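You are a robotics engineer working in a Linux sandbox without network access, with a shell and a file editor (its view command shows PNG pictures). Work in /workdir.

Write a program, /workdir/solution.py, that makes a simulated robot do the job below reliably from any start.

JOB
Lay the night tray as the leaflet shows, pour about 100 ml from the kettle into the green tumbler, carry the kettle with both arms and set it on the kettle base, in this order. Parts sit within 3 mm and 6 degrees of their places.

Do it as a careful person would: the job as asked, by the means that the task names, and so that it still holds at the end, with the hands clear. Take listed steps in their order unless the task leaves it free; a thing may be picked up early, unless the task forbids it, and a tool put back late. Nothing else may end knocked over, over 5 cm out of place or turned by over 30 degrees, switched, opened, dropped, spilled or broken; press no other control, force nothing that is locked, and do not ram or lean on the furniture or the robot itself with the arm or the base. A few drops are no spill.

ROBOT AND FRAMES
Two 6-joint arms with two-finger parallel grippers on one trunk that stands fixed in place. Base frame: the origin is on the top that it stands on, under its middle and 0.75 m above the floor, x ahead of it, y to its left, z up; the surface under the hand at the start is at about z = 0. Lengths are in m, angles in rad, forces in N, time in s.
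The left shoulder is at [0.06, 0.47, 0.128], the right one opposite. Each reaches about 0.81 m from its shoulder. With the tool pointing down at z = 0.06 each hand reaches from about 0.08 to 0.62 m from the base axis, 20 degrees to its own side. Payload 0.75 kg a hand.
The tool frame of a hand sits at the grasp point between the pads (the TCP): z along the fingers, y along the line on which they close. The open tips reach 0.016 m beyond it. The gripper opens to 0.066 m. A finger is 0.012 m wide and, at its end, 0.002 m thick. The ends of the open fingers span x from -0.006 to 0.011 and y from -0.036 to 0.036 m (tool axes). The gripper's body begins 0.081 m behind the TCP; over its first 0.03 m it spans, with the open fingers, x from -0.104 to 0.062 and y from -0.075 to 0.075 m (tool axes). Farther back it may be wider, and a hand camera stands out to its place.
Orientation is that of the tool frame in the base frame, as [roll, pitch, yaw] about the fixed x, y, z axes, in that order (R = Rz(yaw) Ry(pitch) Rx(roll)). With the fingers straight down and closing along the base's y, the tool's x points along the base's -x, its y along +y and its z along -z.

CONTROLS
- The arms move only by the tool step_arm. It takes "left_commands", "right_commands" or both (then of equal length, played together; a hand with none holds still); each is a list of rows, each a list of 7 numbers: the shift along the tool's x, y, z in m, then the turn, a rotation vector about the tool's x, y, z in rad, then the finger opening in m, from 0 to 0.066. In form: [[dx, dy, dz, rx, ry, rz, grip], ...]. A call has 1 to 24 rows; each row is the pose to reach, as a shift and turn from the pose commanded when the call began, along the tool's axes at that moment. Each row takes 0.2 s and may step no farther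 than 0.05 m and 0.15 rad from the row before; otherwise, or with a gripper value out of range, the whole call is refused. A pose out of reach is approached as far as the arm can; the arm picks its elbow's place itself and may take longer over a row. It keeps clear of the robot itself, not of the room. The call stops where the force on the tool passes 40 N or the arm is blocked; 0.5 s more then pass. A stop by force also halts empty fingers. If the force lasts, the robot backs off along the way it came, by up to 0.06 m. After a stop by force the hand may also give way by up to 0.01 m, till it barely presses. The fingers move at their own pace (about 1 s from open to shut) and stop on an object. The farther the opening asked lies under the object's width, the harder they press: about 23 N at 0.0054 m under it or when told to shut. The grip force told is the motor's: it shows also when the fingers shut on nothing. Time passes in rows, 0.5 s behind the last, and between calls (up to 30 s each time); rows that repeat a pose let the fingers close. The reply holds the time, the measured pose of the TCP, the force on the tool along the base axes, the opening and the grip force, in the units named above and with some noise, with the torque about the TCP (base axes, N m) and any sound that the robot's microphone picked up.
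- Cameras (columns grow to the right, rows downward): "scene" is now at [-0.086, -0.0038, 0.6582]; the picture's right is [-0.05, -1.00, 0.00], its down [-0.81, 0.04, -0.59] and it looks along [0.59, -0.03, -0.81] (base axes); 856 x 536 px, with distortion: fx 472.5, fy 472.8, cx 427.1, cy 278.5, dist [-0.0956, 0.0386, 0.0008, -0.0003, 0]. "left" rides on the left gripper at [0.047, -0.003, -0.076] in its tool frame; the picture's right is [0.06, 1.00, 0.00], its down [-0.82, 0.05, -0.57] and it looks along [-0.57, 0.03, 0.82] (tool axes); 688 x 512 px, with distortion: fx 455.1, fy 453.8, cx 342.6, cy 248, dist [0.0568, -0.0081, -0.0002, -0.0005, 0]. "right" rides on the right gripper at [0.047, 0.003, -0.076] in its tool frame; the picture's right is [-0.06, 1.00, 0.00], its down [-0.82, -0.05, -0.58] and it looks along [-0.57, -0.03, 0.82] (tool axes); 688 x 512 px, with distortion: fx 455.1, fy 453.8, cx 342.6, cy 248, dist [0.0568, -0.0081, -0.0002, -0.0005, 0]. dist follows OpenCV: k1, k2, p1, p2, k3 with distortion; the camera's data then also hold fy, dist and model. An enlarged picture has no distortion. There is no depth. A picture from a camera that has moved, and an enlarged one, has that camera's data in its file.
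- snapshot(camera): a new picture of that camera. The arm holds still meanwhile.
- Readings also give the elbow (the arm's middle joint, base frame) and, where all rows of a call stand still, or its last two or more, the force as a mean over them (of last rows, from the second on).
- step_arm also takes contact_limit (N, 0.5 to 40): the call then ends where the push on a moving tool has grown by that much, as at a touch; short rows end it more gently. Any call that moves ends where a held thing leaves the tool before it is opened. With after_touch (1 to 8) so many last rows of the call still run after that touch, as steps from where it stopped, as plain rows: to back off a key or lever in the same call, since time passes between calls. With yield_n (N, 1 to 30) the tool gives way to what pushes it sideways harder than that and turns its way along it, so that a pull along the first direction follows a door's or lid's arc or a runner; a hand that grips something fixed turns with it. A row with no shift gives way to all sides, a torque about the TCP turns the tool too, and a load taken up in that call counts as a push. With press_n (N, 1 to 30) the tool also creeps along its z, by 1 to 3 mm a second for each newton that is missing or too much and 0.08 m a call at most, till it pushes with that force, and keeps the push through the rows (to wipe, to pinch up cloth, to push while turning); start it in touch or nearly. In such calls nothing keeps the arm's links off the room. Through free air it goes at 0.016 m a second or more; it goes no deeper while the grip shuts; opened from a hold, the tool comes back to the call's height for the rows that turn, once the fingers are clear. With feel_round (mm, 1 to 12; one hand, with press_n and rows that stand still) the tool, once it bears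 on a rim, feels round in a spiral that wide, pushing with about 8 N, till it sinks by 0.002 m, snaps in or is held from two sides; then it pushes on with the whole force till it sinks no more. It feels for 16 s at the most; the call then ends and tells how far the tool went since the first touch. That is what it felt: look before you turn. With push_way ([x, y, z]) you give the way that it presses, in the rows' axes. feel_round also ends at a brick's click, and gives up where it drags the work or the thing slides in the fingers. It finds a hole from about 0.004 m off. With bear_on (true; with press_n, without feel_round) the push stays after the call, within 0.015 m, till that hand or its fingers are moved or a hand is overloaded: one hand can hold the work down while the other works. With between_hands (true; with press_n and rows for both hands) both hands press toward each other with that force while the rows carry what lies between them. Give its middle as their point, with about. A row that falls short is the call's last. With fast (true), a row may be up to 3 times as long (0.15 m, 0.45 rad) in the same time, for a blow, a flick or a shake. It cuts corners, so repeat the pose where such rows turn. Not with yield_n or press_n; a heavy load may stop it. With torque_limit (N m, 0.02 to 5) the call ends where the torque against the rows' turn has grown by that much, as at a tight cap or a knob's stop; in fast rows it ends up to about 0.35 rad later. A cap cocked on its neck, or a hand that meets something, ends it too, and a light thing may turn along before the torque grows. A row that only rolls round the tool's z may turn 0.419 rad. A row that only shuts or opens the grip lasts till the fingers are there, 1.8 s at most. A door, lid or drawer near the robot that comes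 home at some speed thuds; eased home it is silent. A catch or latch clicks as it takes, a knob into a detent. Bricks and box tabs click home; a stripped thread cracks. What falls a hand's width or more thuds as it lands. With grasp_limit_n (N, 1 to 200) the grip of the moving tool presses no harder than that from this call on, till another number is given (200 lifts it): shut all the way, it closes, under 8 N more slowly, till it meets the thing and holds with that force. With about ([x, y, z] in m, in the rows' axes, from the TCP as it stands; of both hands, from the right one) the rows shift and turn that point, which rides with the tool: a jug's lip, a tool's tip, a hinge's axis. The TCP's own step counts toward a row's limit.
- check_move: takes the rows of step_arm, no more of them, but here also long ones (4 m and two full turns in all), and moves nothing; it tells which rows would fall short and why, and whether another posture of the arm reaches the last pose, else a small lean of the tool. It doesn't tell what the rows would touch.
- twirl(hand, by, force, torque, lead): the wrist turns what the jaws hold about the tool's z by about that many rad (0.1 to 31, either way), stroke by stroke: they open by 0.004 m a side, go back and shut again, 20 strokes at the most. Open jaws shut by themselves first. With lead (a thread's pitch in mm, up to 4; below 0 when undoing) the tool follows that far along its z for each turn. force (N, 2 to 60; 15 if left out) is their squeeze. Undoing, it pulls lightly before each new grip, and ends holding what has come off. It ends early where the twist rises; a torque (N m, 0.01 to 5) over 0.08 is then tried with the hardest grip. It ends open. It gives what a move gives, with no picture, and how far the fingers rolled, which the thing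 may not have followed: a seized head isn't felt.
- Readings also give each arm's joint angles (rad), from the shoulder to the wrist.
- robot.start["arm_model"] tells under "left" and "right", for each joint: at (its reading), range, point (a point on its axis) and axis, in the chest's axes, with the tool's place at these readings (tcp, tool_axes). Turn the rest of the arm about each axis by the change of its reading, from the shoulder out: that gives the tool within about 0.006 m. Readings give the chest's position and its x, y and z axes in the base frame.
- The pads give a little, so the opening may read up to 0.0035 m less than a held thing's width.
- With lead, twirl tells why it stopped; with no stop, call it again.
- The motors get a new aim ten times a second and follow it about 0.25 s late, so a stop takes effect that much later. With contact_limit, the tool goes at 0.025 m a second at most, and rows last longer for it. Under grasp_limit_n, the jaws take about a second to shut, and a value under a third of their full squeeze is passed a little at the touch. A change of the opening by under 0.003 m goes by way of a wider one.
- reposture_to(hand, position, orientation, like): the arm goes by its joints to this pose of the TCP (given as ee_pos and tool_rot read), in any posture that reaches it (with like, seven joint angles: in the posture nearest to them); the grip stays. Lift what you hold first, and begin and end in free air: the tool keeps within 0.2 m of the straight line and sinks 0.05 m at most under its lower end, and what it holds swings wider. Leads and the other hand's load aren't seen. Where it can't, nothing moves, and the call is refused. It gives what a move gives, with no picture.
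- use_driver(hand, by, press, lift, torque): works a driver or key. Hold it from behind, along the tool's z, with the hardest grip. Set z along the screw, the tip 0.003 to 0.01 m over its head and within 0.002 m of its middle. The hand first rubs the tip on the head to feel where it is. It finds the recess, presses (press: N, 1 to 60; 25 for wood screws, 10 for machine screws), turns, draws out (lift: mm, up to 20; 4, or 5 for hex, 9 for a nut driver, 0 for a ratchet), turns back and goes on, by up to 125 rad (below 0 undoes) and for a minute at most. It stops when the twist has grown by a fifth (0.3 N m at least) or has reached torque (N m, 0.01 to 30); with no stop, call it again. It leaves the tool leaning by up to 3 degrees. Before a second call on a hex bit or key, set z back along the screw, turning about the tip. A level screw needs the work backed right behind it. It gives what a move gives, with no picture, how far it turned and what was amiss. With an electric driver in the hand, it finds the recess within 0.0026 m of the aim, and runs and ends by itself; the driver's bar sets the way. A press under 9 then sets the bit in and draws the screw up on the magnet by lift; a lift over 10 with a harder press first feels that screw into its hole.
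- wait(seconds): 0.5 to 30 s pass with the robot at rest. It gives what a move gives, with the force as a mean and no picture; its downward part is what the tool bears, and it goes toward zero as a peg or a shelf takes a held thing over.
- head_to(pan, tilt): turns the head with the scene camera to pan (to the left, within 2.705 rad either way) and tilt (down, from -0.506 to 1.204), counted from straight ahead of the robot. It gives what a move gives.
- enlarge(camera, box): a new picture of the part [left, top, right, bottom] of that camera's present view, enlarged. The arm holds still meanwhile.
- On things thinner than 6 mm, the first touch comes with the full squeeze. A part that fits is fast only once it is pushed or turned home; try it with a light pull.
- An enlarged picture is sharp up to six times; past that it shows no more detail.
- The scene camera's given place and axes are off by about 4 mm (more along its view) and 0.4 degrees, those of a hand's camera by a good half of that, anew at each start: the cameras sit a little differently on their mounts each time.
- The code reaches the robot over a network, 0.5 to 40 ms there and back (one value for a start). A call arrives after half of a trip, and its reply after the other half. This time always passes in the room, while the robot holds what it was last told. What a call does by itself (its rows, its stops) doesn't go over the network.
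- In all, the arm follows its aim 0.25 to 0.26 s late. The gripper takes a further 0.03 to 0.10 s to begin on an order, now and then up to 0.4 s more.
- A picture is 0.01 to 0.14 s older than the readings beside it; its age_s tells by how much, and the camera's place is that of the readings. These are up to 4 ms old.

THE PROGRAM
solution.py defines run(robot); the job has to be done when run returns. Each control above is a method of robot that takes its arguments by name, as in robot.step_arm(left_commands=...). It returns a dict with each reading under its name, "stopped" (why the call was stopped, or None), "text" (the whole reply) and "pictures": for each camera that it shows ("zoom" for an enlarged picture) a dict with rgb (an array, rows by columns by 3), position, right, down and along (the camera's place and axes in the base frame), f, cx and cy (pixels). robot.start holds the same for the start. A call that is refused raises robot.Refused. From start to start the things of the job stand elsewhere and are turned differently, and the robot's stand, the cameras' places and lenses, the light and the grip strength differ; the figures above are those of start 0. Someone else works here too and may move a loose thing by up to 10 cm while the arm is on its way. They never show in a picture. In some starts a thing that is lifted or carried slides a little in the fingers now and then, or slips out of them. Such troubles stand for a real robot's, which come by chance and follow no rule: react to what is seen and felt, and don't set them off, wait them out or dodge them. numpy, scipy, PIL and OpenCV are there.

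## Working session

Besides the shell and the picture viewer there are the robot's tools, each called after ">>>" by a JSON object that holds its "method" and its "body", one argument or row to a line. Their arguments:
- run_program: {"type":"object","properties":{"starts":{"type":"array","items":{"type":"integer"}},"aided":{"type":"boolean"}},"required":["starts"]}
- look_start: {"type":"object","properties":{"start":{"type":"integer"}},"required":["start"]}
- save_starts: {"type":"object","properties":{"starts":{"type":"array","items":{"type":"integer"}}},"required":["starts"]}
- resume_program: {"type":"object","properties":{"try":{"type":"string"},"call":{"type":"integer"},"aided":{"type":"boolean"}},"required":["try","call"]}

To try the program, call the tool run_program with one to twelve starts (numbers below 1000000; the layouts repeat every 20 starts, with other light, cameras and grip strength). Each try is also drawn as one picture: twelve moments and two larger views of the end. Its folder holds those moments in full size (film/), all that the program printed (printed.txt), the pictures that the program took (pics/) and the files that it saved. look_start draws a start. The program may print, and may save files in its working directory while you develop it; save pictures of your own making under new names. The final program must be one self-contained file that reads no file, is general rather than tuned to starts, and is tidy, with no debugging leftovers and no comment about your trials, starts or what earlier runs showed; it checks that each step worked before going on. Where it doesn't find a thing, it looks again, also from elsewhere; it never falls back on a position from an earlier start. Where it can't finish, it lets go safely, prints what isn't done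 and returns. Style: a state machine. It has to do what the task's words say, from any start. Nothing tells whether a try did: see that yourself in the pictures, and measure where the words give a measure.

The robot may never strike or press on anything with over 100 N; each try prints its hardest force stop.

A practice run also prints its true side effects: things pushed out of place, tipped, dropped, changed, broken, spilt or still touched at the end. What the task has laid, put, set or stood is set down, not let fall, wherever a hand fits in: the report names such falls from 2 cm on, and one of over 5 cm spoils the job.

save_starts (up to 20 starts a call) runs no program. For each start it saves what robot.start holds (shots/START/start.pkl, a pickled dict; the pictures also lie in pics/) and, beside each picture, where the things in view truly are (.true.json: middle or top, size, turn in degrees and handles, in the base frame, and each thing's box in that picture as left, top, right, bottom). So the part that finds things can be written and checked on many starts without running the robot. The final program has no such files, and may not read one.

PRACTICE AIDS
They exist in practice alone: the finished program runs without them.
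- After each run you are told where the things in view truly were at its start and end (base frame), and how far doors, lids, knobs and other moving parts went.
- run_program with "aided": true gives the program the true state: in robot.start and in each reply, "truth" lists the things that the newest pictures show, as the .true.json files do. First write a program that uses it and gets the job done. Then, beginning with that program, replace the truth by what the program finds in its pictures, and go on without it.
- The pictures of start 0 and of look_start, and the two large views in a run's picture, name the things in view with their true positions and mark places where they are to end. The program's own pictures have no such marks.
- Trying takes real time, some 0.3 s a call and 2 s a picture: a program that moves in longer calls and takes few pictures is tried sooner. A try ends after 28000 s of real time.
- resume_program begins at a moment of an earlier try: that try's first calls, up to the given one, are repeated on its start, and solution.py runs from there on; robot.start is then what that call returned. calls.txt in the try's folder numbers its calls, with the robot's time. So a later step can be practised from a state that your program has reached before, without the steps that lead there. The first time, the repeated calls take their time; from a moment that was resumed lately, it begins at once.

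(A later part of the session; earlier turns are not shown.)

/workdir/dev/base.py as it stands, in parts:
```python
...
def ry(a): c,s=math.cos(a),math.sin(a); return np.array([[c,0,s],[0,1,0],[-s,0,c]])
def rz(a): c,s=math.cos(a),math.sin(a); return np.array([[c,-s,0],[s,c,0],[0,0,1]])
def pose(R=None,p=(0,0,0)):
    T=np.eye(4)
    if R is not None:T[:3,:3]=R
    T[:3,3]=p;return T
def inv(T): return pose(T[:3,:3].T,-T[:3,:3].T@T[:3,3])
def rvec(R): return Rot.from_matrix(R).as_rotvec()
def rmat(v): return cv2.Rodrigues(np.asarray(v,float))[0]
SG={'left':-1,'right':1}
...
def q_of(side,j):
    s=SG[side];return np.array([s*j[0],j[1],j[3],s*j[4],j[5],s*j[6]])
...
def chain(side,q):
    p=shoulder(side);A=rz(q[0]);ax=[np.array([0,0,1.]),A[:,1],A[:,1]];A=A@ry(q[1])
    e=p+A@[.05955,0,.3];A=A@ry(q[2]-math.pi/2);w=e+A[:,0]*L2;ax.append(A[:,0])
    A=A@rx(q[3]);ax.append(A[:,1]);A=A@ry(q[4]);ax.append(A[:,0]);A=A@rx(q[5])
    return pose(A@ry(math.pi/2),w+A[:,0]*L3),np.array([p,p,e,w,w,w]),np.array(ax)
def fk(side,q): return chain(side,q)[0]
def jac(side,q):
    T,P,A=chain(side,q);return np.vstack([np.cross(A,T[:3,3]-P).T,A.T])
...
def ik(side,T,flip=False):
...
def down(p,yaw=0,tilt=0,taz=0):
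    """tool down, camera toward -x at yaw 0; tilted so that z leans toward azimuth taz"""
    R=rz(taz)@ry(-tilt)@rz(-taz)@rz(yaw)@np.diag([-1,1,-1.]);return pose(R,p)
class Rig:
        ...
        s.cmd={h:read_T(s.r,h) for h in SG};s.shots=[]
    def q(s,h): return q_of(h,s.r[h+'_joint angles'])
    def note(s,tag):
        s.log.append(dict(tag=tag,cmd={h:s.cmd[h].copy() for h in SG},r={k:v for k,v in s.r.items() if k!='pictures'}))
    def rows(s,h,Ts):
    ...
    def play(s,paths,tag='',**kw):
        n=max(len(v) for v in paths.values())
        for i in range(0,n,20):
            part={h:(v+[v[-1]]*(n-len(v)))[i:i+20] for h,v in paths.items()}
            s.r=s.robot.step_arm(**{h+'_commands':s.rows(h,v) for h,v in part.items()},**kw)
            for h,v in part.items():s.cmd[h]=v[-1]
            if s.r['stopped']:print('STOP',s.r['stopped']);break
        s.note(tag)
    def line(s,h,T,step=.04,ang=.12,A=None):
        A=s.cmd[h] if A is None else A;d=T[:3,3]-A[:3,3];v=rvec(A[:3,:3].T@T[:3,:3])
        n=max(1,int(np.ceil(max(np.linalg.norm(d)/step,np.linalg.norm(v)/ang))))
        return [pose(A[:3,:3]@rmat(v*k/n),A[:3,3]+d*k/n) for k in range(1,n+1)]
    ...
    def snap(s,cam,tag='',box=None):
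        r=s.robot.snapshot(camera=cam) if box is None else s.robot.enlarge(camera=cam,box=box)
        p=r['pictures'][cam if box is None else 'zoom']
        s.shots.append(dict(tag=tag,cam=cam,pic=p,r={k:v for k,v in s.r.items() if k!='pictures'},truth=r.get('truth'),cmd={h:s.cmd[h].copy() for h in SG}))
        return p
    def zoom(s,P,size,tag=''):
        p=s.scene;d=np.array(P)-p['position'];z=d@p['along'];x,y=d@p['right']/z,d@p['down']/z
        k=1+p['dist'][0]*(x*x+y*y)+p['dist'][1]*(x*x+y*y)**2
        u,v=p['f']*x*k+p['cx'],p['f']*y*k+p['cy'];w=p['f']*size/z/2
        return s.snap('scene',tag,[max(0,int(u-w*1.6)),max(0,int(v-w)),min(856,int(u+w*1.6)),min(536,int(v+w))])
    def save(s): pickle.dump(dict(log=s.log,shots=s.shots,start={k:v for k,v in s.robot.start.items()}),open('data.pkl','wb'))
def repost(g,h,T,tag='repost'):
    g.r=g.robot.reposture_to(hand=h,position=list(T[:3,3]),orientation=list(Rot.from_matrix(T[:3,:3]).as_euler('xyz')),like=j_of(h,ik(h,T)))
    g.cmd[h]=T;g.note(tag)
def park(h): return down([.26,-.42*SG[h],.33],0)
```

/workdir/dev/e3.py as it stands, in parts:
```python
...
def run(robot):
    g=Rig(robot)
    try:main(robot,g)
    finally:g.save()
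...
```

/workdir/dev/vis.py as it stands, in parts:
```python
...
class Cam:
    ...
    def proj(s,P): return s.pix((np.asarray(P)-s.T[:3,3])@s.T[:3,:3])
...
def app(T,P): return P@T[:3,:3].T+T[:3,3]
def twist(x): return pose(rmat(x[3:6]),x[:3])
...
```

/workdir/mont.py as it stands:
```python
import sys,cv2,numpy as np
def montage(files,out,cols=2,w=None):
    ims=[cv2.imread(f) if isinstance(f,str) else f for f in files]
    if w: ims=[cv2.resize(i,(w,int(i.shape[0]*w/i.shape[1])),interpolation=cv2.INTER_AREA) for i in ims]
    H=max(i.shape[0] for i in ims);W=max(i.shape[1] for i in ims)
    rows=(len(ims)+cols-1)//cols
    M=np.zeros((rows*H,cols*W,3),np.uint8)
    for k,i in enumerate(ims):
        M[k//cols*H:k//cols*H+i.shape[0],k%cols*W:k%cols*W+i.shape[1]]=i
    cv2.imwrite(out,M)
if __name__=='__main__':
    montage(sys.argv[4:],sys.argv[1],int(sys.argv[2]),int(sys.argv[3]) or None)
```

View /workdir/v/a.png

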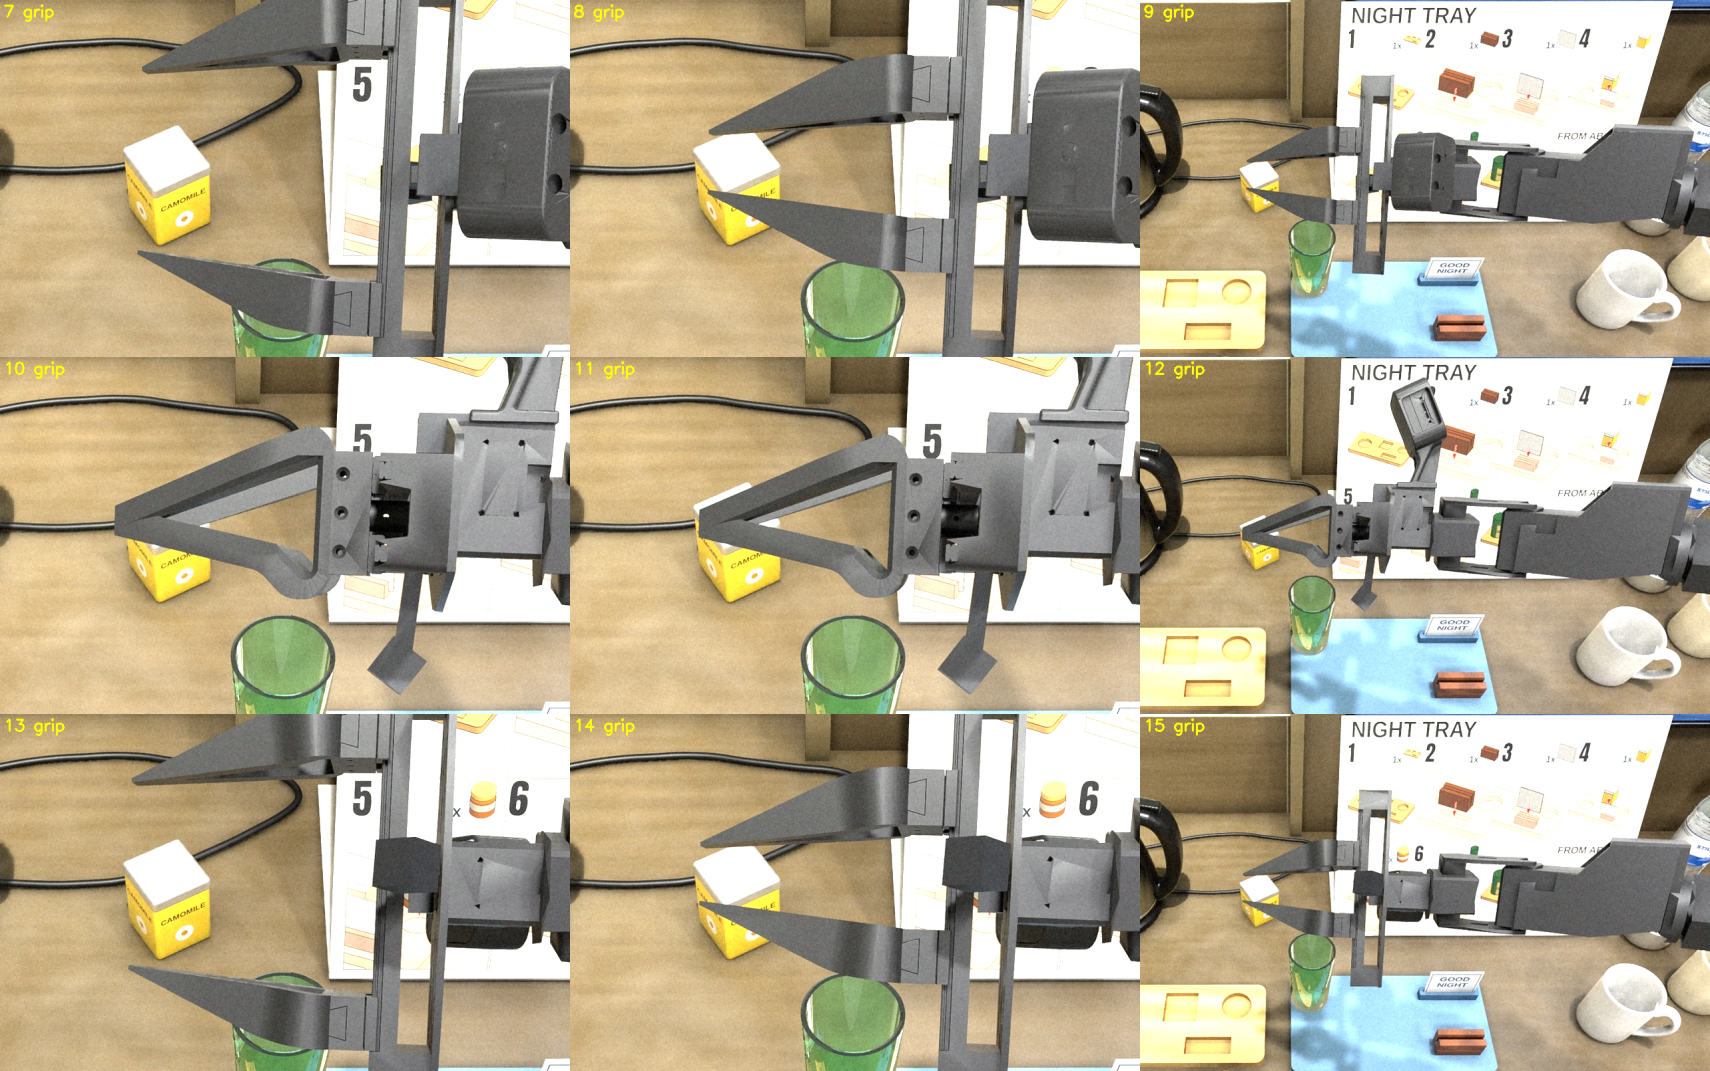

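View /workdir/v/b.png

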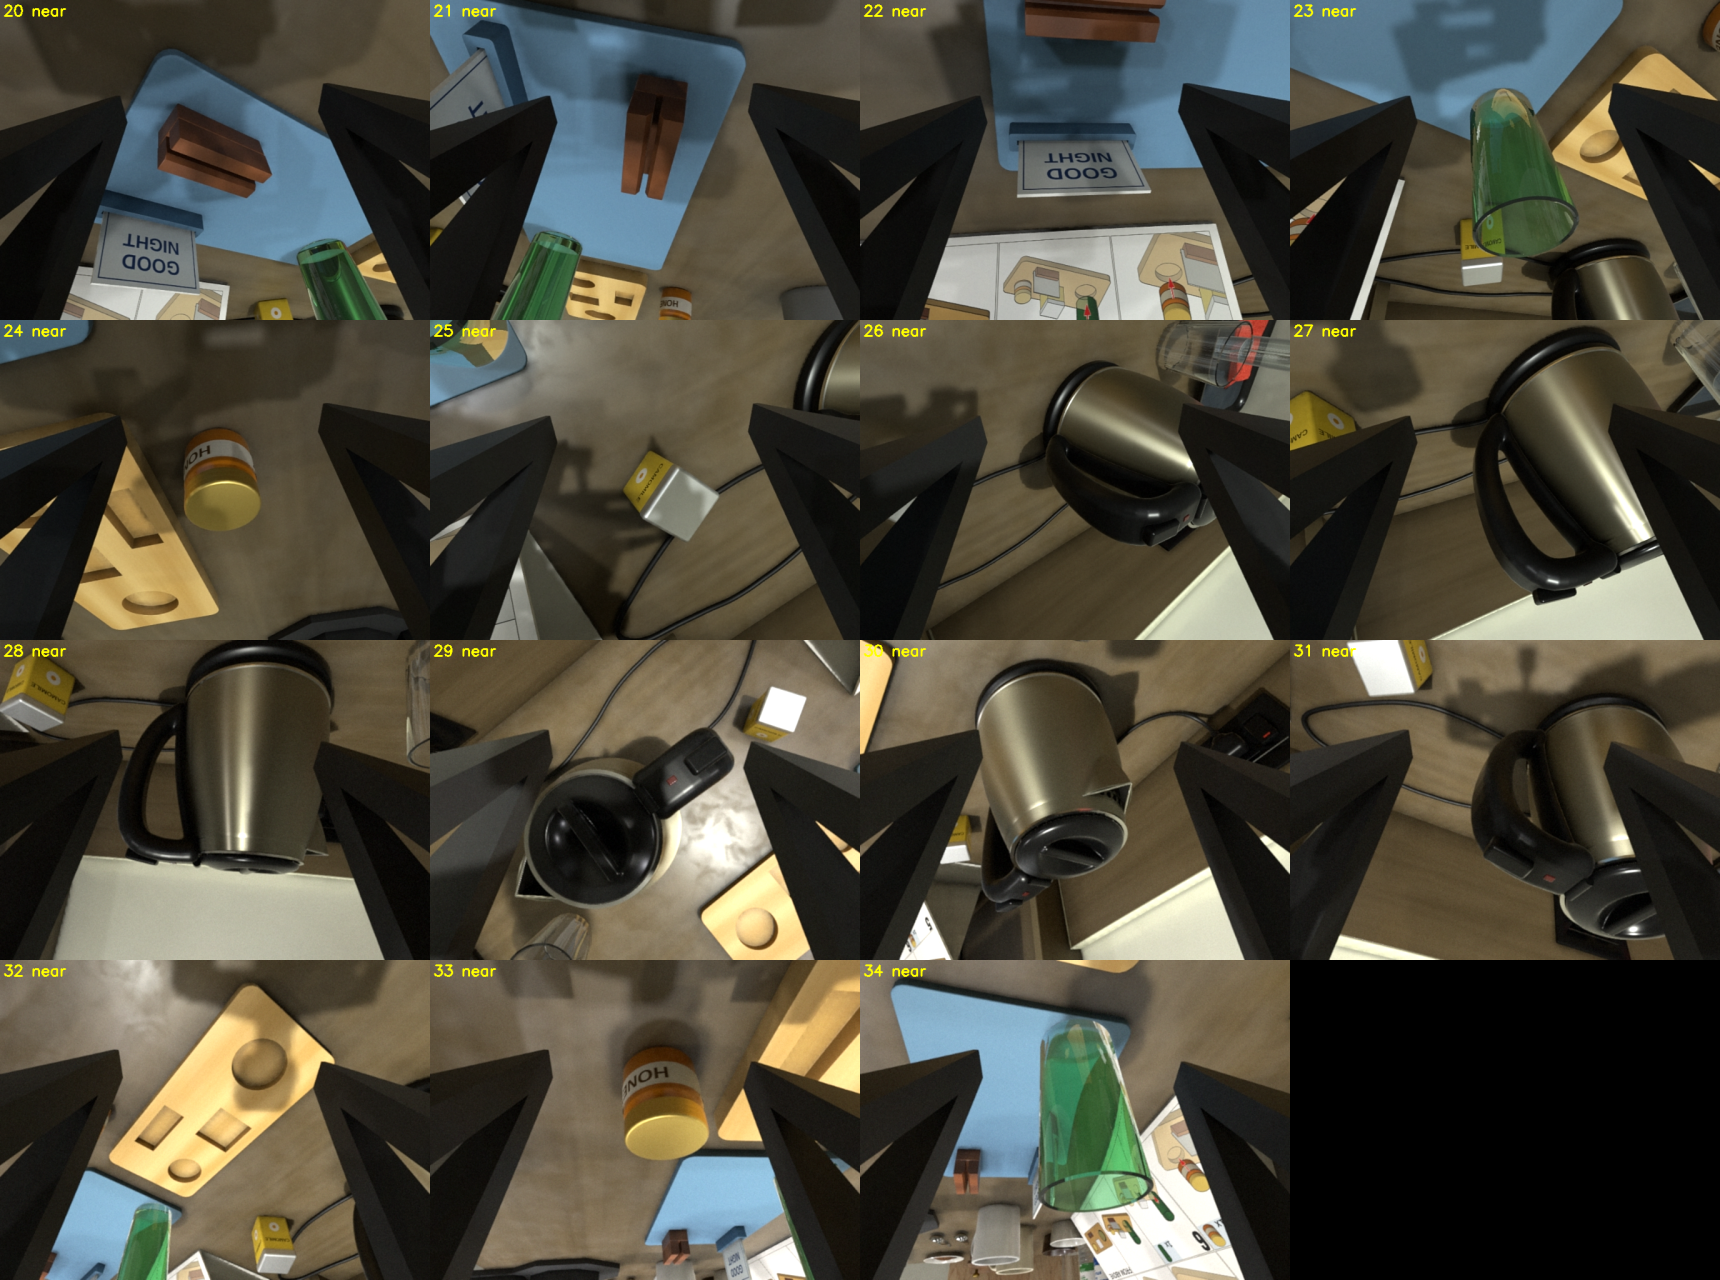

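```bash
cd /workdir; cat > dev/cal9.py <<'E'
from vis import *
from scipy.optimize import least_squares
_O=[o for o in pickle.load(open('/workdir/dev/cal.pkl','rb')) if o['qual']>.8 and o['run']=='004_start9']
T0=pose(rz(-math.pi/2),[.26,.16,0]);CAL={}
for h in SG:
    S=[o for o in _O if o['h']==h]
    Xs=np.array([inv(o['Tr'])@o['C'] for o in S]);X0=pose(Rot.from_matrix(Xs[:,:3,:3]).mean().as_matrix(),Xs[:,:3,3].mean(0))
    def res(x):
        r=[]
        for o in S:
            d=twist(x[12:])@fk(h,o['q']+x[:6])@twist(x[6:12])@X0@inv(o['Ct']);r.append(np.r_[app(d,T0[:3,3])-T0[:3,3],rvec(d[:3,:3])*.2])
        return np.r_[np.ravel(r)/.0003,x[:6]/.05,x[6:9]/.003,x[9:12]/.005,x[12:]/.005]
    x=least_squares(res,np.zeros(18)).x;CAL[h]=(x,twist(x[6:12])@X0)
def true_tool(r,h):
    x=CAL[h][0];q=q_of(h,r[h+'_joint angles']);return twist(x[12:])@fk(h,q+x[:6])
SC=T0@inv(T0@twist(np.array([3.8436,2.8796,-5.5033,3.3912,-0.7878,0.848])*1e-3))
def cam_of(s):
    c=Cam(s['pic']);c.T=SC@c.T if s['cam']=='scene' else true_tool(s['r'],s['cam'])@CAL[s['cam']][1];return c
def ortho(c,T,xr,yr,res,gain=2,grid=.01):
    X,Y=np.meshgrid(np.arange(xr[0],xr[1],res),np.arange(yr[1],yr[0],-res))
    uv=c.proj(app(T,np.stack([X,Y,X*0],-1))).astype(np.float32)
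    im=np.clip(cv2.remap(c.rgb,uv[...,0],uv[...,1],cv2.INTER_CUBIC)[:,:,::-1]*float(gain),0,255).astype(np.uint8).copy();ov=im.copy()
    for k in range(int(np.ceil(xr[0]/grid)),int(xr[1]/grid)+1):
        u=int((k*grid-xr[0])/res);cv2.line(ov,(u,0),(u,9999),(0,0,255) if k==0 else (255,255,0),1)
        if k%2==0:cv2.putText(im,'%d'%round(k*grid*1e3),(u-8,12),0,.4,(0,255,255),1);cv2.putText(ov,'%d'%round(k*grid*1e3),(u-8,12),0,.4,(0,255,255),1)
    for k in range(int(np.ceil(yr[0]/grid)),int(yr[1]/grid)+1):
        v=int((yr[1]-k*grid)/res);cv2.line(ov,(0,v),(9999,v),(0,0,255) if k==0 else (255,255,0),1)
        if k%2==0:cv2.putText(im,'%d'%round(k*grid*1e3),(0,v+4),0,.4,(0,255,255),1);cv2.putText(ov,'%d'%round(k*grid*1e3),(0,v+4),0,.4,(0,255,255),1)
    return cv2.addWeighted(im,.7,ov,.3,0)
def plane(u,v,o=(0,0,0)): return pose(np.array([u,v,np.cross(u,v)],float).T,o)
E
cat > /tmp/a.py <<'E'
import sys;sys.path[:0]=['/workdir/dev','/workdir']
from cal9 import *
from mont import montage
S=pickle.load(open('runs/006_start9/data.pkl','rb'))['shots']
for h in SG:print(CAL[h][0]*1e3,CAL[h][1])
def o(i,u,v,org,xr,yr,res): return ortho(cam_of(S[i]),true_tool(S[i]['r'],'right')@plane(u,v,org),xr,yr,res)
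montage([o(8,[0,0,1],[0,1,0],[-.005,0,0],(-.13,.03),(-.055,.055),.0002),o(11,[0,0,1],[1,0,0],[0,-.018,0],(-.13,.03),(-.055,.07),.0002),
 o(9,[0,0,1],[0,1,0],[-.015,0,0],(-.37,.03),(-.1,.1),.0005),o(12,[0,0,1],[1,0,0],[0,-.01,0],(-.37,.03),(-.12,.08),.0005)],'v/a.png',2)
print([S[i]['r']['right_grip_width'] for i in range(7,20)])
E
python3 /tmp/a.py
```

```text
[-19.7462 -10.2792  -5.0712  31.9687 -31.3286  14.9452  -1.0581  -2.3767   4.9367  -2.4013   0.2315   0.1495  -6.1302   0.8242  -1.8008   7.5895  11.0268
   2.7228] [[ 0.0602 -0.8163 -0.5744  0.0457]
 [ 0.9982  0.0478  0.0367 -0.0053]
 [-0.0025 -0.5756  0.8177 -0.071 ]
 [ 0.      0.      0.      1.    ]]
[-13.9323 -12.4464  -2.2104  53.6334  -0.8883 -16.8066  -1.8942  -1.7837   2.9135  -0.1085  -0.9494  -0.1681  -0.0581  -3.1291   0.1254  -0.8275   8.4856
  -0.3543] [[-0.0589 -0.8163 -0.5746  0.0446]
 [ 0.9983 -0.0477 -0.0346  0.0009]
 [ 0.0009 -0.5757  0.8177 -0.0727]
 [ 0.      0.      0.      1.    ]]
[0.066, 0.0207, 0.0207, 0.0656, 0.0197, 0.0197, 0.066, 0.0197, 0.0197, 0.066, 0.0449, 0.0241, 0.0]
```

View /workdir/v/a.png

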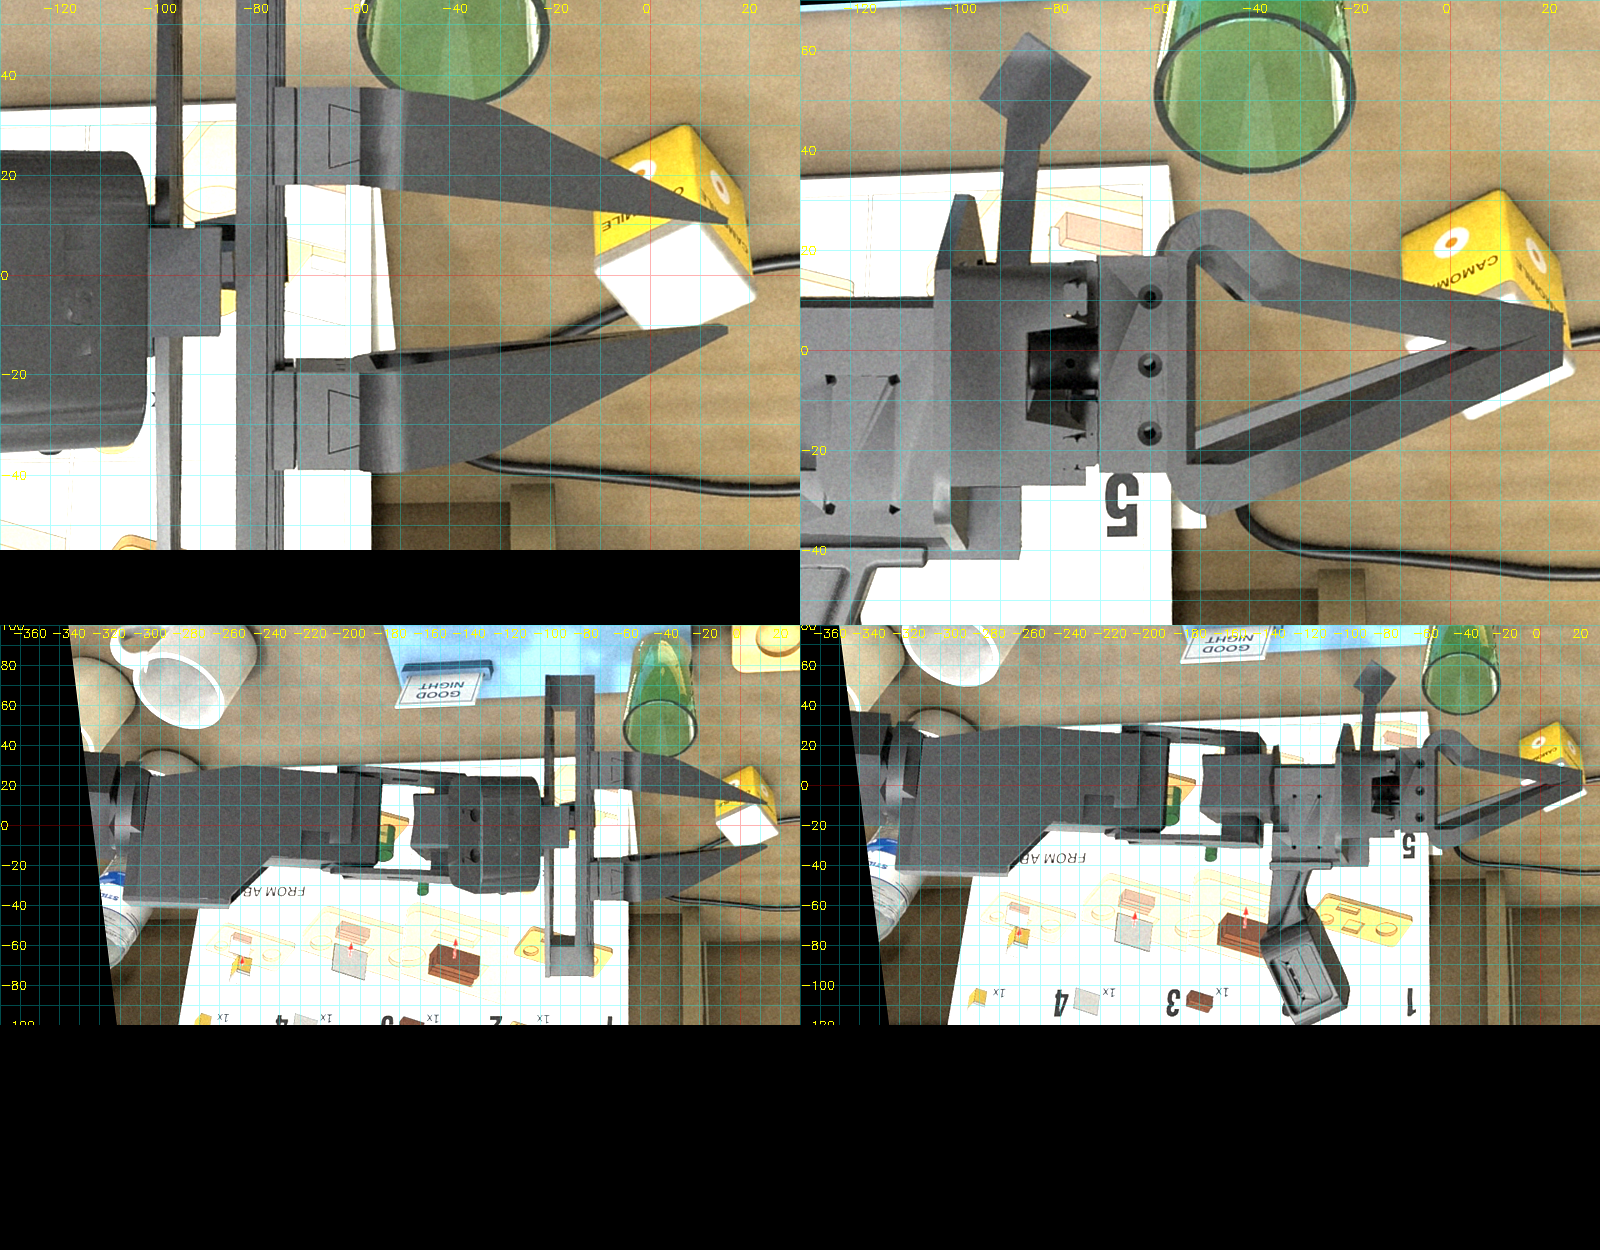

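```bash
cd /workdir
cat > /tmp/a.py <<'E'
import sys;sys.path[:0]=['/workdir/dev','/workdir']
from cal9 import *
from mont import montage
S=pickle.load(open('runs/006_start9/data.pkl','rb'))['shots']
K=pose(rz(math.radians(-93)),[.4835,.285,0])
def o(i,u,v,org,xr,yr,res,g=2.2): return ortho(cam_of(S[i]),K@plane(u,v,org),xr,yr,res,g)
montage([o(28,[1,0,0],[0,0,1],[0,0,0],(-.1,.15),(-.01,.22),.0003),o(27,[1,0,0],[0,0,1],[0,0,0],(-.1,.15),(-.01,.22),.0003),o(29,[1,0,0],[0,1,0],[0,0,.19],(-.1,.15),(-.09,.09),.0003,1.6),o(4,[1,0,0],[0,0,1],[0,0,0],(-.1,.15),(-.01,.22),.0003)],'v/a.png',2)
E
python3 /tmp/a.py
```

```text
(no output)
```

View /workdir/v/a.png

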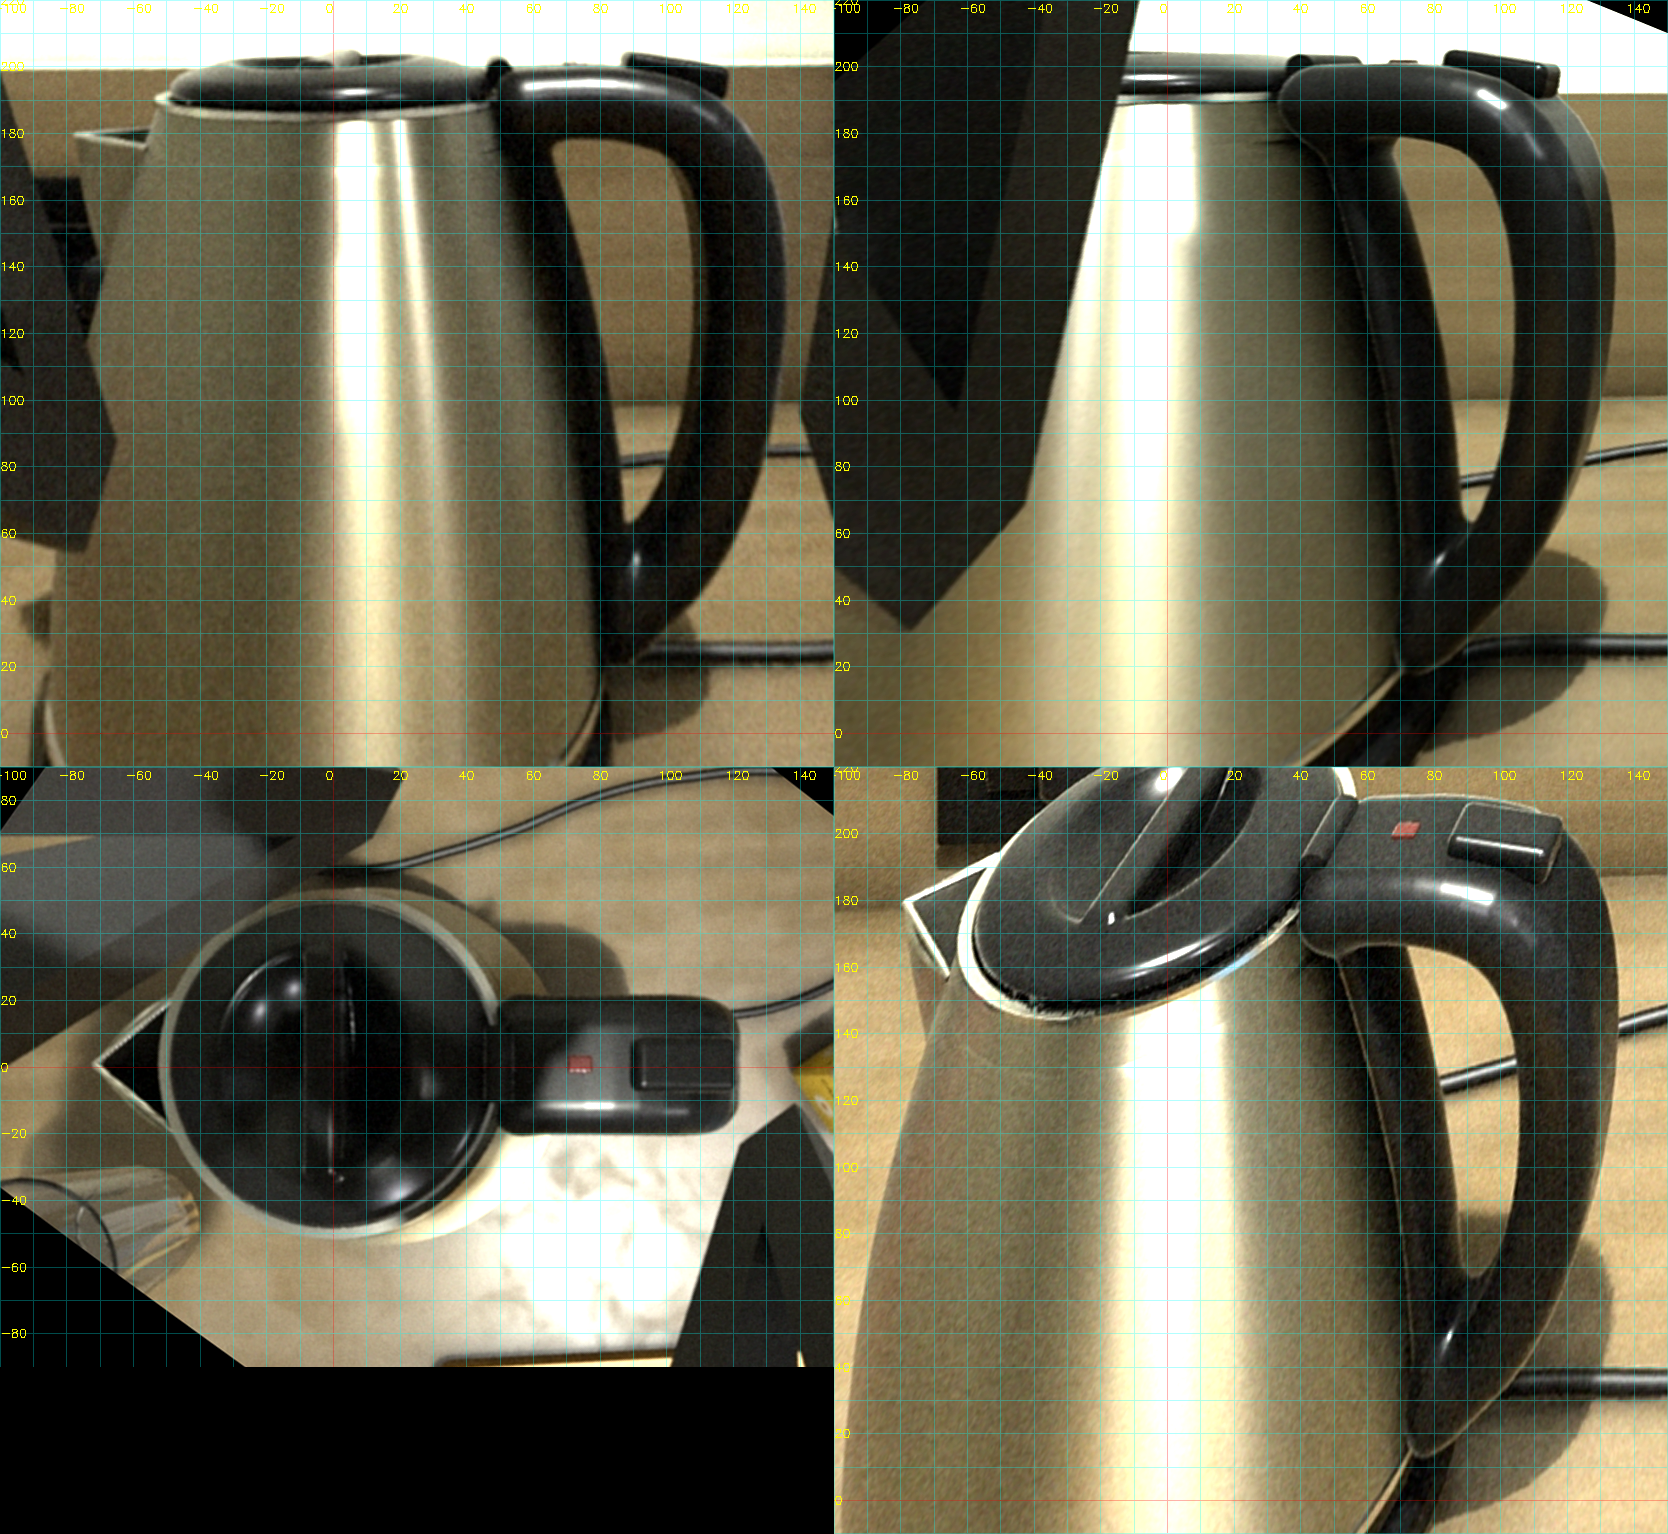

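```bash
cd /workdir
cat > /tmp/a.py <<'E'
import sys;sys.path[:0]=['/workdir/dev','/workdir']
from base import *
np.set_printoptions(precision=2)
def grav(h,q):
    T,P,A=chain(h,q);pts=[(.8,(P[1]+P[2])/2+.1*(P[2]-P[1]),1),(.9,(P[2]+P[3])/2,2),(.9,P[3]+T[:3,2]*.075-T[:3,0]*.01,5)]
    return np.array([sum(np.cross(p-P[j],[0,0,-9.81*m])@A[j] for m,p,k in pts if k>=j) for j in range(6)])
for run in('004_start9','004_start29'):
  D=pickle.load(open(f'runs/{run}/data.pkl','rb'))
  for h in SG:
    R=[]
    for l in D['log']:
        if l['tag']!='look':continue
        T=l['cmd'][h]
        if abs(T-park(h)).max()<1e-3:continue
        qc=ik(h,T);q=q_of(h,l['r'][h+'_joint angles']);dq=qc-ik(h,pose(p=[0,0,.03])@T);F=np.r_[l['r'][h+'_mean force'],l['r'][h+'_moment']]
        R.append(np.r_[(qc-q)*1e3,dq*1e3,grav(h,q),jac(h,q).T@F])
    R=np.array(R);print(run,h)
    if run[-2:]=='t9':
      for r in R[::2]:print('  e',r[:6].round(0),'dq',r[6:12].round(0),'g',r[13:17].round(1),'tau',r[18:].round(1))
E
python3 /tmp/a.py
```

```text
004_start9 left
  e [  1. -22.   5.   0.  -5.   2.] dq [  0.   4.  95.   6. -97.  24.] g [ 4.8  3.8  0.2 -0.1] tau [-0.  -0.2 -1.3 -0.2 -0.5 -0. ]
  e [-5. -7. -5.  4.  3. -7.] dq [   0.   -0.  100.    0. -100.   -3.] g [ 7.3  3.9 -0.1 -0.1] tau [ 0.1 -0.6 -1.   0.  -0.4 -0. ]
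  e [-3. -2.  0.  1. -3. -1.] dq [  0.   7.  91.  -0. -98.   1.] g [ 6.6  3.9 -0.1 -0.1] tau [ 0.1 -0.7 -0.9 -0.  -0.1  0. ]
  e [ 3. -5.  1.  0. -1.  4.] dq [  0.   3.  95. -13. -92. -37.] g [ 6.6  3.8 -0.2 -0.2] tau [-0.1 -0.7 -0.8  0.1 -0.  -0. ]
  e [ -6. -24.  -3.  -1.  -2.  -2.] dq [  0.  -9. 109.  -1. -95.  34.] g [4.5 4.  0.1 0.1] tau [ 0.4 -0.1 -1.6 -0.1 -0.9  0. ]
  e [  4. -16.   9.  -7.  -5.   7.] dq [  0.  -7. 106.  -2. -92.  37.] g [2.6 4.1 0.2 0.1] tau [ 0.1 -0.1 -1.  -0.1 -0.4 -0. ]
  e [  2. -25.   8.   3.  -6.   3.] dq [   0.    2.   99.   -0. -100.   -5.] g [3.5 4.  0.  0. ] tau [-0.1 -0.  -1.4 -0.1 -0.7 -0. ]
  e [  3. -28.  -2.  -1.   1.  -2.] dq [  0. -11. 114.  13. -95.  41.] g [ 5.2  3.9  0.2 -0.1] tau [ 0.4  0.1 -1.5 -0.2 -0.9 -0. ]
  e [ -1. -10.  -1.   3.   2.   6.] dq [   0.   13.   88.   -1. -101.    5.] g [ 4.1  3.9 -0.   0. ] tau [ 0.2 -0.3 -1.   0.1 -0.3 -0. ]
  e [ -1. -10.   1.  -5.  -8.   3.] dq [  0.  10.  92. -11. -85.  57.] g [3.4 4.  0.3 0. ] tau [ 0.3 -0.2 -1.2 -0.2 -0.5 -0. ]
  e [  0. -22.  11.   0.  -9.  -4.] dq [   0.    1.   99.    3. -100.  -10.] g [2.5 4.1 0.  0.2] tau [-0.1 -0.1 -1.4 -0.1 -0.7 -0. ]
004_start9 right
  e [  4. -48.   3.  -1.  -6.   4.] dq [   0.  -24.  142.   14. -115.  -32.] g [ 9.4  4.3 -0.1  0.3] tau [-0.4 -0.3 -2.   0.1 -1.7  0. ]
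  e [  2. -40.  -5.  -0.  -4.   1.] dq [   0.   -8.  112.    2. -104.   -8.] g [ 8.3  4.2 -0.1  0.2] tau [-0.1 -0.2 -2.1  0.  -1.6 -0. ]
  e [  3. -20.   4.  -1. -12.   5.] dq [  0.  17.  80.  -1. -96.   2.] g [ 6.3  4.1 -0.   0.3] tau [-0.1 -0.3 -1.2 -0.  -0.6 -0. ]
  e [ -2. -18.   4.   3.  -8.  -3.] dq [   0.   -8.  112.    1. -104.   -9.] g [ 8.2  4.1 -0.1  0.2] tau [-0.2 -0.7 -1.  -0.1 -0.4 -0. ]
  e [ -2. -17.   3.  10.  -9.  -6.] dq [  0.  17.  78.  -1. -95.   1.] g [ 6.8  4.2 -0.1  0.3] tau [ 0.  -0.4 -1.3 -0.  -0.6 -0.1]
  e [  1.  -7.   7.   1. -15.   0.] dq [  0.   5.  92.   1. -97.  -5.] g [8.2 4.2 0.  0.2] tau [-0.1 -0.9 -0.7 -0.  -0.   0. ]
  e [  1. -32.  -7.   1.  -2.   1.] dq [  0.   4.  94.   9. -92. -36.] g [ 6.7  4.1 -0.2  0.2] tau [-0.4  0.  -1.7  0.1 -1.2  0. ]
  e [  1. -24.   2.  -0.  -9.   5.] dq [  0.   3.  95.  -0. -98.   2.] g [8.5 4.1 0.1 0.2] tau [ 0.  -0.5 -1.5 -0.1 -0.9  0. ]
  e [ -1. -14.   8.   1.  -8.   4.] dq [   0.   -7.  111.   -1. -104.    9.] g [8.7 4.1 0.1 0.1] tau [ 0.1 -1.  -0.8  0.  -0.2 -0. ]
  e [  1. -50.   8.  -3. -13.   4.] dq [   0.  -11.  119.    0. -108.   -0.] g [ 8.9  4.1 -0.   0.1] tau [-0.1 -0.4 -2.2  0.  -1.8 -0. ]
  e [ -4. -15.   2.   6.  -7.  -4.] dq [   0.   -2.  104.    3. -100.  -18.] g [ 8.   4.2 -0.1  0.2] tau [-0.2 -0.7 -1.   0.  -0.3  0. ]
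004_start29 left
004_start29 right
```

```bash
cd /workdir; cat > dev/e4.py <<'E'
CAL={'left':np.array([-19.7462,-10.2792,-5.0712,31.9687,-31.3286,14.9452,-6.1302,0.8242,-1.8008,7.5895,11.0268,2.7228])*1e-3,
'right':np.array([-13.9323,-12.4464,-2.2104,53.6334,-0.8883,-16.8066,-0.0581,-3.1291,0.1254,-0.8275,8.4856,-0.3543])*1e-3}
def twist(x): return pose(rmat(x[3:6]),x[:3])
def qdes(h,T): return ik(h,inv(twist(CAL[h][6:]))@T)-CAL[h][:6]
def true(g,h): return twist(CAL[h][6:])@fk(h,g.q(h)+CAL[h][:6])
def jmove(g,Q,tag='',hold=2,st=.06,n=1):
    qa={h:ik(h,g.cmd[h]) for h in Q};m=max(n,max(int(np.abs(Q[h]-qa[h]).max()/st)+1 for h in Q))
    g.play({h:[fk(h,qa[h]+(Q[h]-qa[h])*k/m) for k in range(1,m+1)]+[fk(h,Q[h])]*hold for h in Q},tag)
def reach(g,h,T,it=2):
    q=qdes(h,T);jmove(g,{h:q})
    for i in range(it): jmove(g,{h:ik(h,g.cmd[h])+q-g.q(h)})
def frame(z,y):
    z=np.array(z,float);z/=np.linalg.norm(z);y=np.array(y,float);y-=z*(y@z);y/=np.linalg.norm(y);return np.array([np.cross(y,z),y,z]).T
KP=np.array([43,265,227,78,37,10.4])
def kettle(robot,g):
    g.r=robot.head_to(pan=0,tilt=.9);g.scene=g.snap('scene','all')
    K=pose(rz(math.radians(-93)),[.4835,.285,0]);G={}
    a=math.radians(15);G['left']=pose(frame([math.sin(a),0,-math.cos(a)],[0,-1,0]),[.068,0,.190])
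    a=math.radians(28);b=math.radians(10);G['right']=pose(frame([-math.cos(a)*math.cos(b),math.sin(a)*math.cos(b),-math.sin(b)],[0,-1,0]),[.119,-.001,.105])
    for h in SG:
        for k in range(2):
            q=qdes(h,K@G[h]);print(h,q)
            if abs(q[5])>1.6:G[h]=G[h]@pose(rz(math.pi))
    reach(g,'left',pose(p=[-.03,0,.1])@K@G['left'],0);reach(g,'left',K@G['left']@pose(p=[0,0,-.04]));reach(g,'left',K@G['left']);g.snap('left','pre')
    reach(g,'right',pose(p=[-.1,-.12,.16])@K@G['right'],0);reach(g,'right',pose(p=[0,0,.08])@K@G['right']@pose(p=[0,0,-.05]),0);reach(g,'right',K@G['right']@pose(p=[0,0,-.04]));reach(g,'right',K@G['right']);g.snap('right','pre')
    g.grip={h:0 for h in SG};g.play({h:[g.cmd[h]]*6 for h in SG},'shut')
    def say(t): print(t,*[(h[0],g.r[h+'_grip_width'],g.r[h+'_gripper_force'],g.r.get(h+'_mean force')) for h in SG])
    say('shut');g.zoom([.48,.22,.15],.33,'k')
    G={h:inv(K)@true(g,h) for h in SG};P={h:G[h][:3,3]+G[h][:3,2]*.003 for h in SG};E=np.zeros(6)
    def where():
        A=[];B=[];W=[]
        for h in SG:
            T=true(g,h)
            for d,w in(([0,0,.003],1),([0,.03,.003],.3),([0,-.03,.003],.3)):A.append(G[h][:3,:3]@d+G[h][:3,3]);B.append(T[:3,:3]@d+T[:3,3]);W.append(w)
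        A,B,W=map(np.array,(A,B,W));a=W@A/W.sum();b=W@B/W.sum();R=Rot.align_vectors(B-b,A-a,W)[0].as_matrix();return pose(R,b-R@a)
    def step(Kd,m,tag,gain=.7):
        nonlocal E
        Q={};com=Kd[:3,:3]@[.003,0,.075]+Kd[:3,3];pa,pb=[Kd[:3,:3]@P[h]+Kd[:3,3] for h in('left','right')];F=np.array([0,0,9.81*m]);d=pb-pa
        fb=np.cross(np.cross(com-pa,F),d)/(d@d);fb=fb+.4*((F-2*fb)@d)/(d@d)*d;f={'left':F-fb,'right':fb};c=(pa+pb)/2
        for h in SG:
            T=pose(p=c)@twist(E)@pose(p=-c)@Kd@G[h];q=qdes(h,T);Q[h]=q+jac(h,q)[:3].T@f[h]/KP
        jmove(g,Q,tag,st=.03,n=2);Km=where();D=pose(p=-c)@Kd@inv(Km)@pose(p=c);e=np.r_[D[:3,3],rvec(D[:3,:3])];E=E+gain*e
        print(tag,'m',m,'err',(e*1e3).round(0),'E',(E*1e3).round(0),end=' ');say('')
    for m,z in((.4,.003),(.8,.006),(1.1,.01),(1.1,.02),(1.1,.03),(1.1,.03),(1.1,.03)):step(pose(p=[0,0,z])@K,m,'lift',.4)
    g.zoom([.48,.22,.15],.33,'k');g.snap('left','held');g.snap('right','held')
    for k in range(1,5):step(pose(p=[-.03*k,-.01*k,.03+.025*k])@K,1.1,'carry')
    g.zoom([.38,.22,.2],.36,'k')
    S=np.array([-.077,0,.179]);K1=pose(p=[-.12,-.04,.13])@K;s1=K1[:3,:3]@S+K1[:3,3];s2=np.array([.304,-.03,.30])
    def kp(s,th): R=K[:3,:3]@ry(-math.radians(th));return pose(R,s-R@S)
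    for k in range(1,8):step(kp(s1+(s2-s1)*k/7,2*k),1.1,'over')
    g.zoom([.3,-.08,.17],.36,'k')
    for th,z in((18,.27),(22,.24),(26,.22),(30,.2),(33,.19),(36,.18),(39,.175),(42,.17),(45,.165),(48,.16),(51,.16),(54,.155),(57,.15),(60,.15),(63,.15),(66,.15)):
        step(kp(np.array([.304,-.035,z]),th),1.1,'tilt%d'%th);g.zoom([.304,-.05,.09],.2,'pour%d'%th)
        t=[o for o in g.shots[-1]['truth'] if o['name'] in('kettle','green tumbler')];print('   ',t,g.r['text'].split('head pan')[1][20:])
        if any(k not in('name','centre','size','yaw','tilt','foot_top_z','handles') for o in t for k in o) and th>60:break
    step(kp(np.array([.304,-.035,.2]),35),1.1,'back');g.zoom([.304,-.03,.07],.14,'after')
def friction(robot,g):
    rng=np.random.default_rng(0)
    Q={'right':ik('right',down([.25,-.0,.2],1,.2,1.2)),'left':ik('left',down([.25,.25,.2],-.8))};jmove(g,Q)
    for k in list(range(1,16))+list(range(14,-22,-1))+list(range(-20,1)):jmove(g,{h:Q[h]+k*.002*np.array([1,1.5,-1,1,1,1]) for h in SG},'ramp',hold=0)
    B=np.array([.008,.028,-.014,.008,.012,.012])
    for k in range(25):
        d=rng.normal(0,.004,6);g.play({h:[fk(h,Q[h]+d+B*a*(-1)**i) for i,a in enumerate(np.r_[np.linspace(1,.2,12),0,0])] for h in SG},'dither')
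    for k in range(25):
        d=rng.normal(0,.004,6);g.play({h:[fk(h,Q[h]+d-B*a) for a in(1.5,2.2,2.2,1.5,.8,0,0,0)] for h in SG},'oneside')
    for k in range(25):
        d=rng.normal(0,.004,6);g.play({h:[fk(h,Q[h]+d+B*a*(-1)**i) for i,a in enumerate(np.r_[np.linspace(1.6,.4,20)])] for h in SG},'x');g.play({h:[fk(h,Q[h]+d)] for h in SG},'dither2')
def run(robot):
    g=Rig(robot)
    for h in SG: repost(g,h,park(h))
    try:(kettle if abs(robot.start['pictures']['scene']['f']-406.1)<.01 else friction)(robot,g)
    finally:g.save()
E
cat dev/base.py dev/e4.py > solution.py
```

```text
(no output)
```

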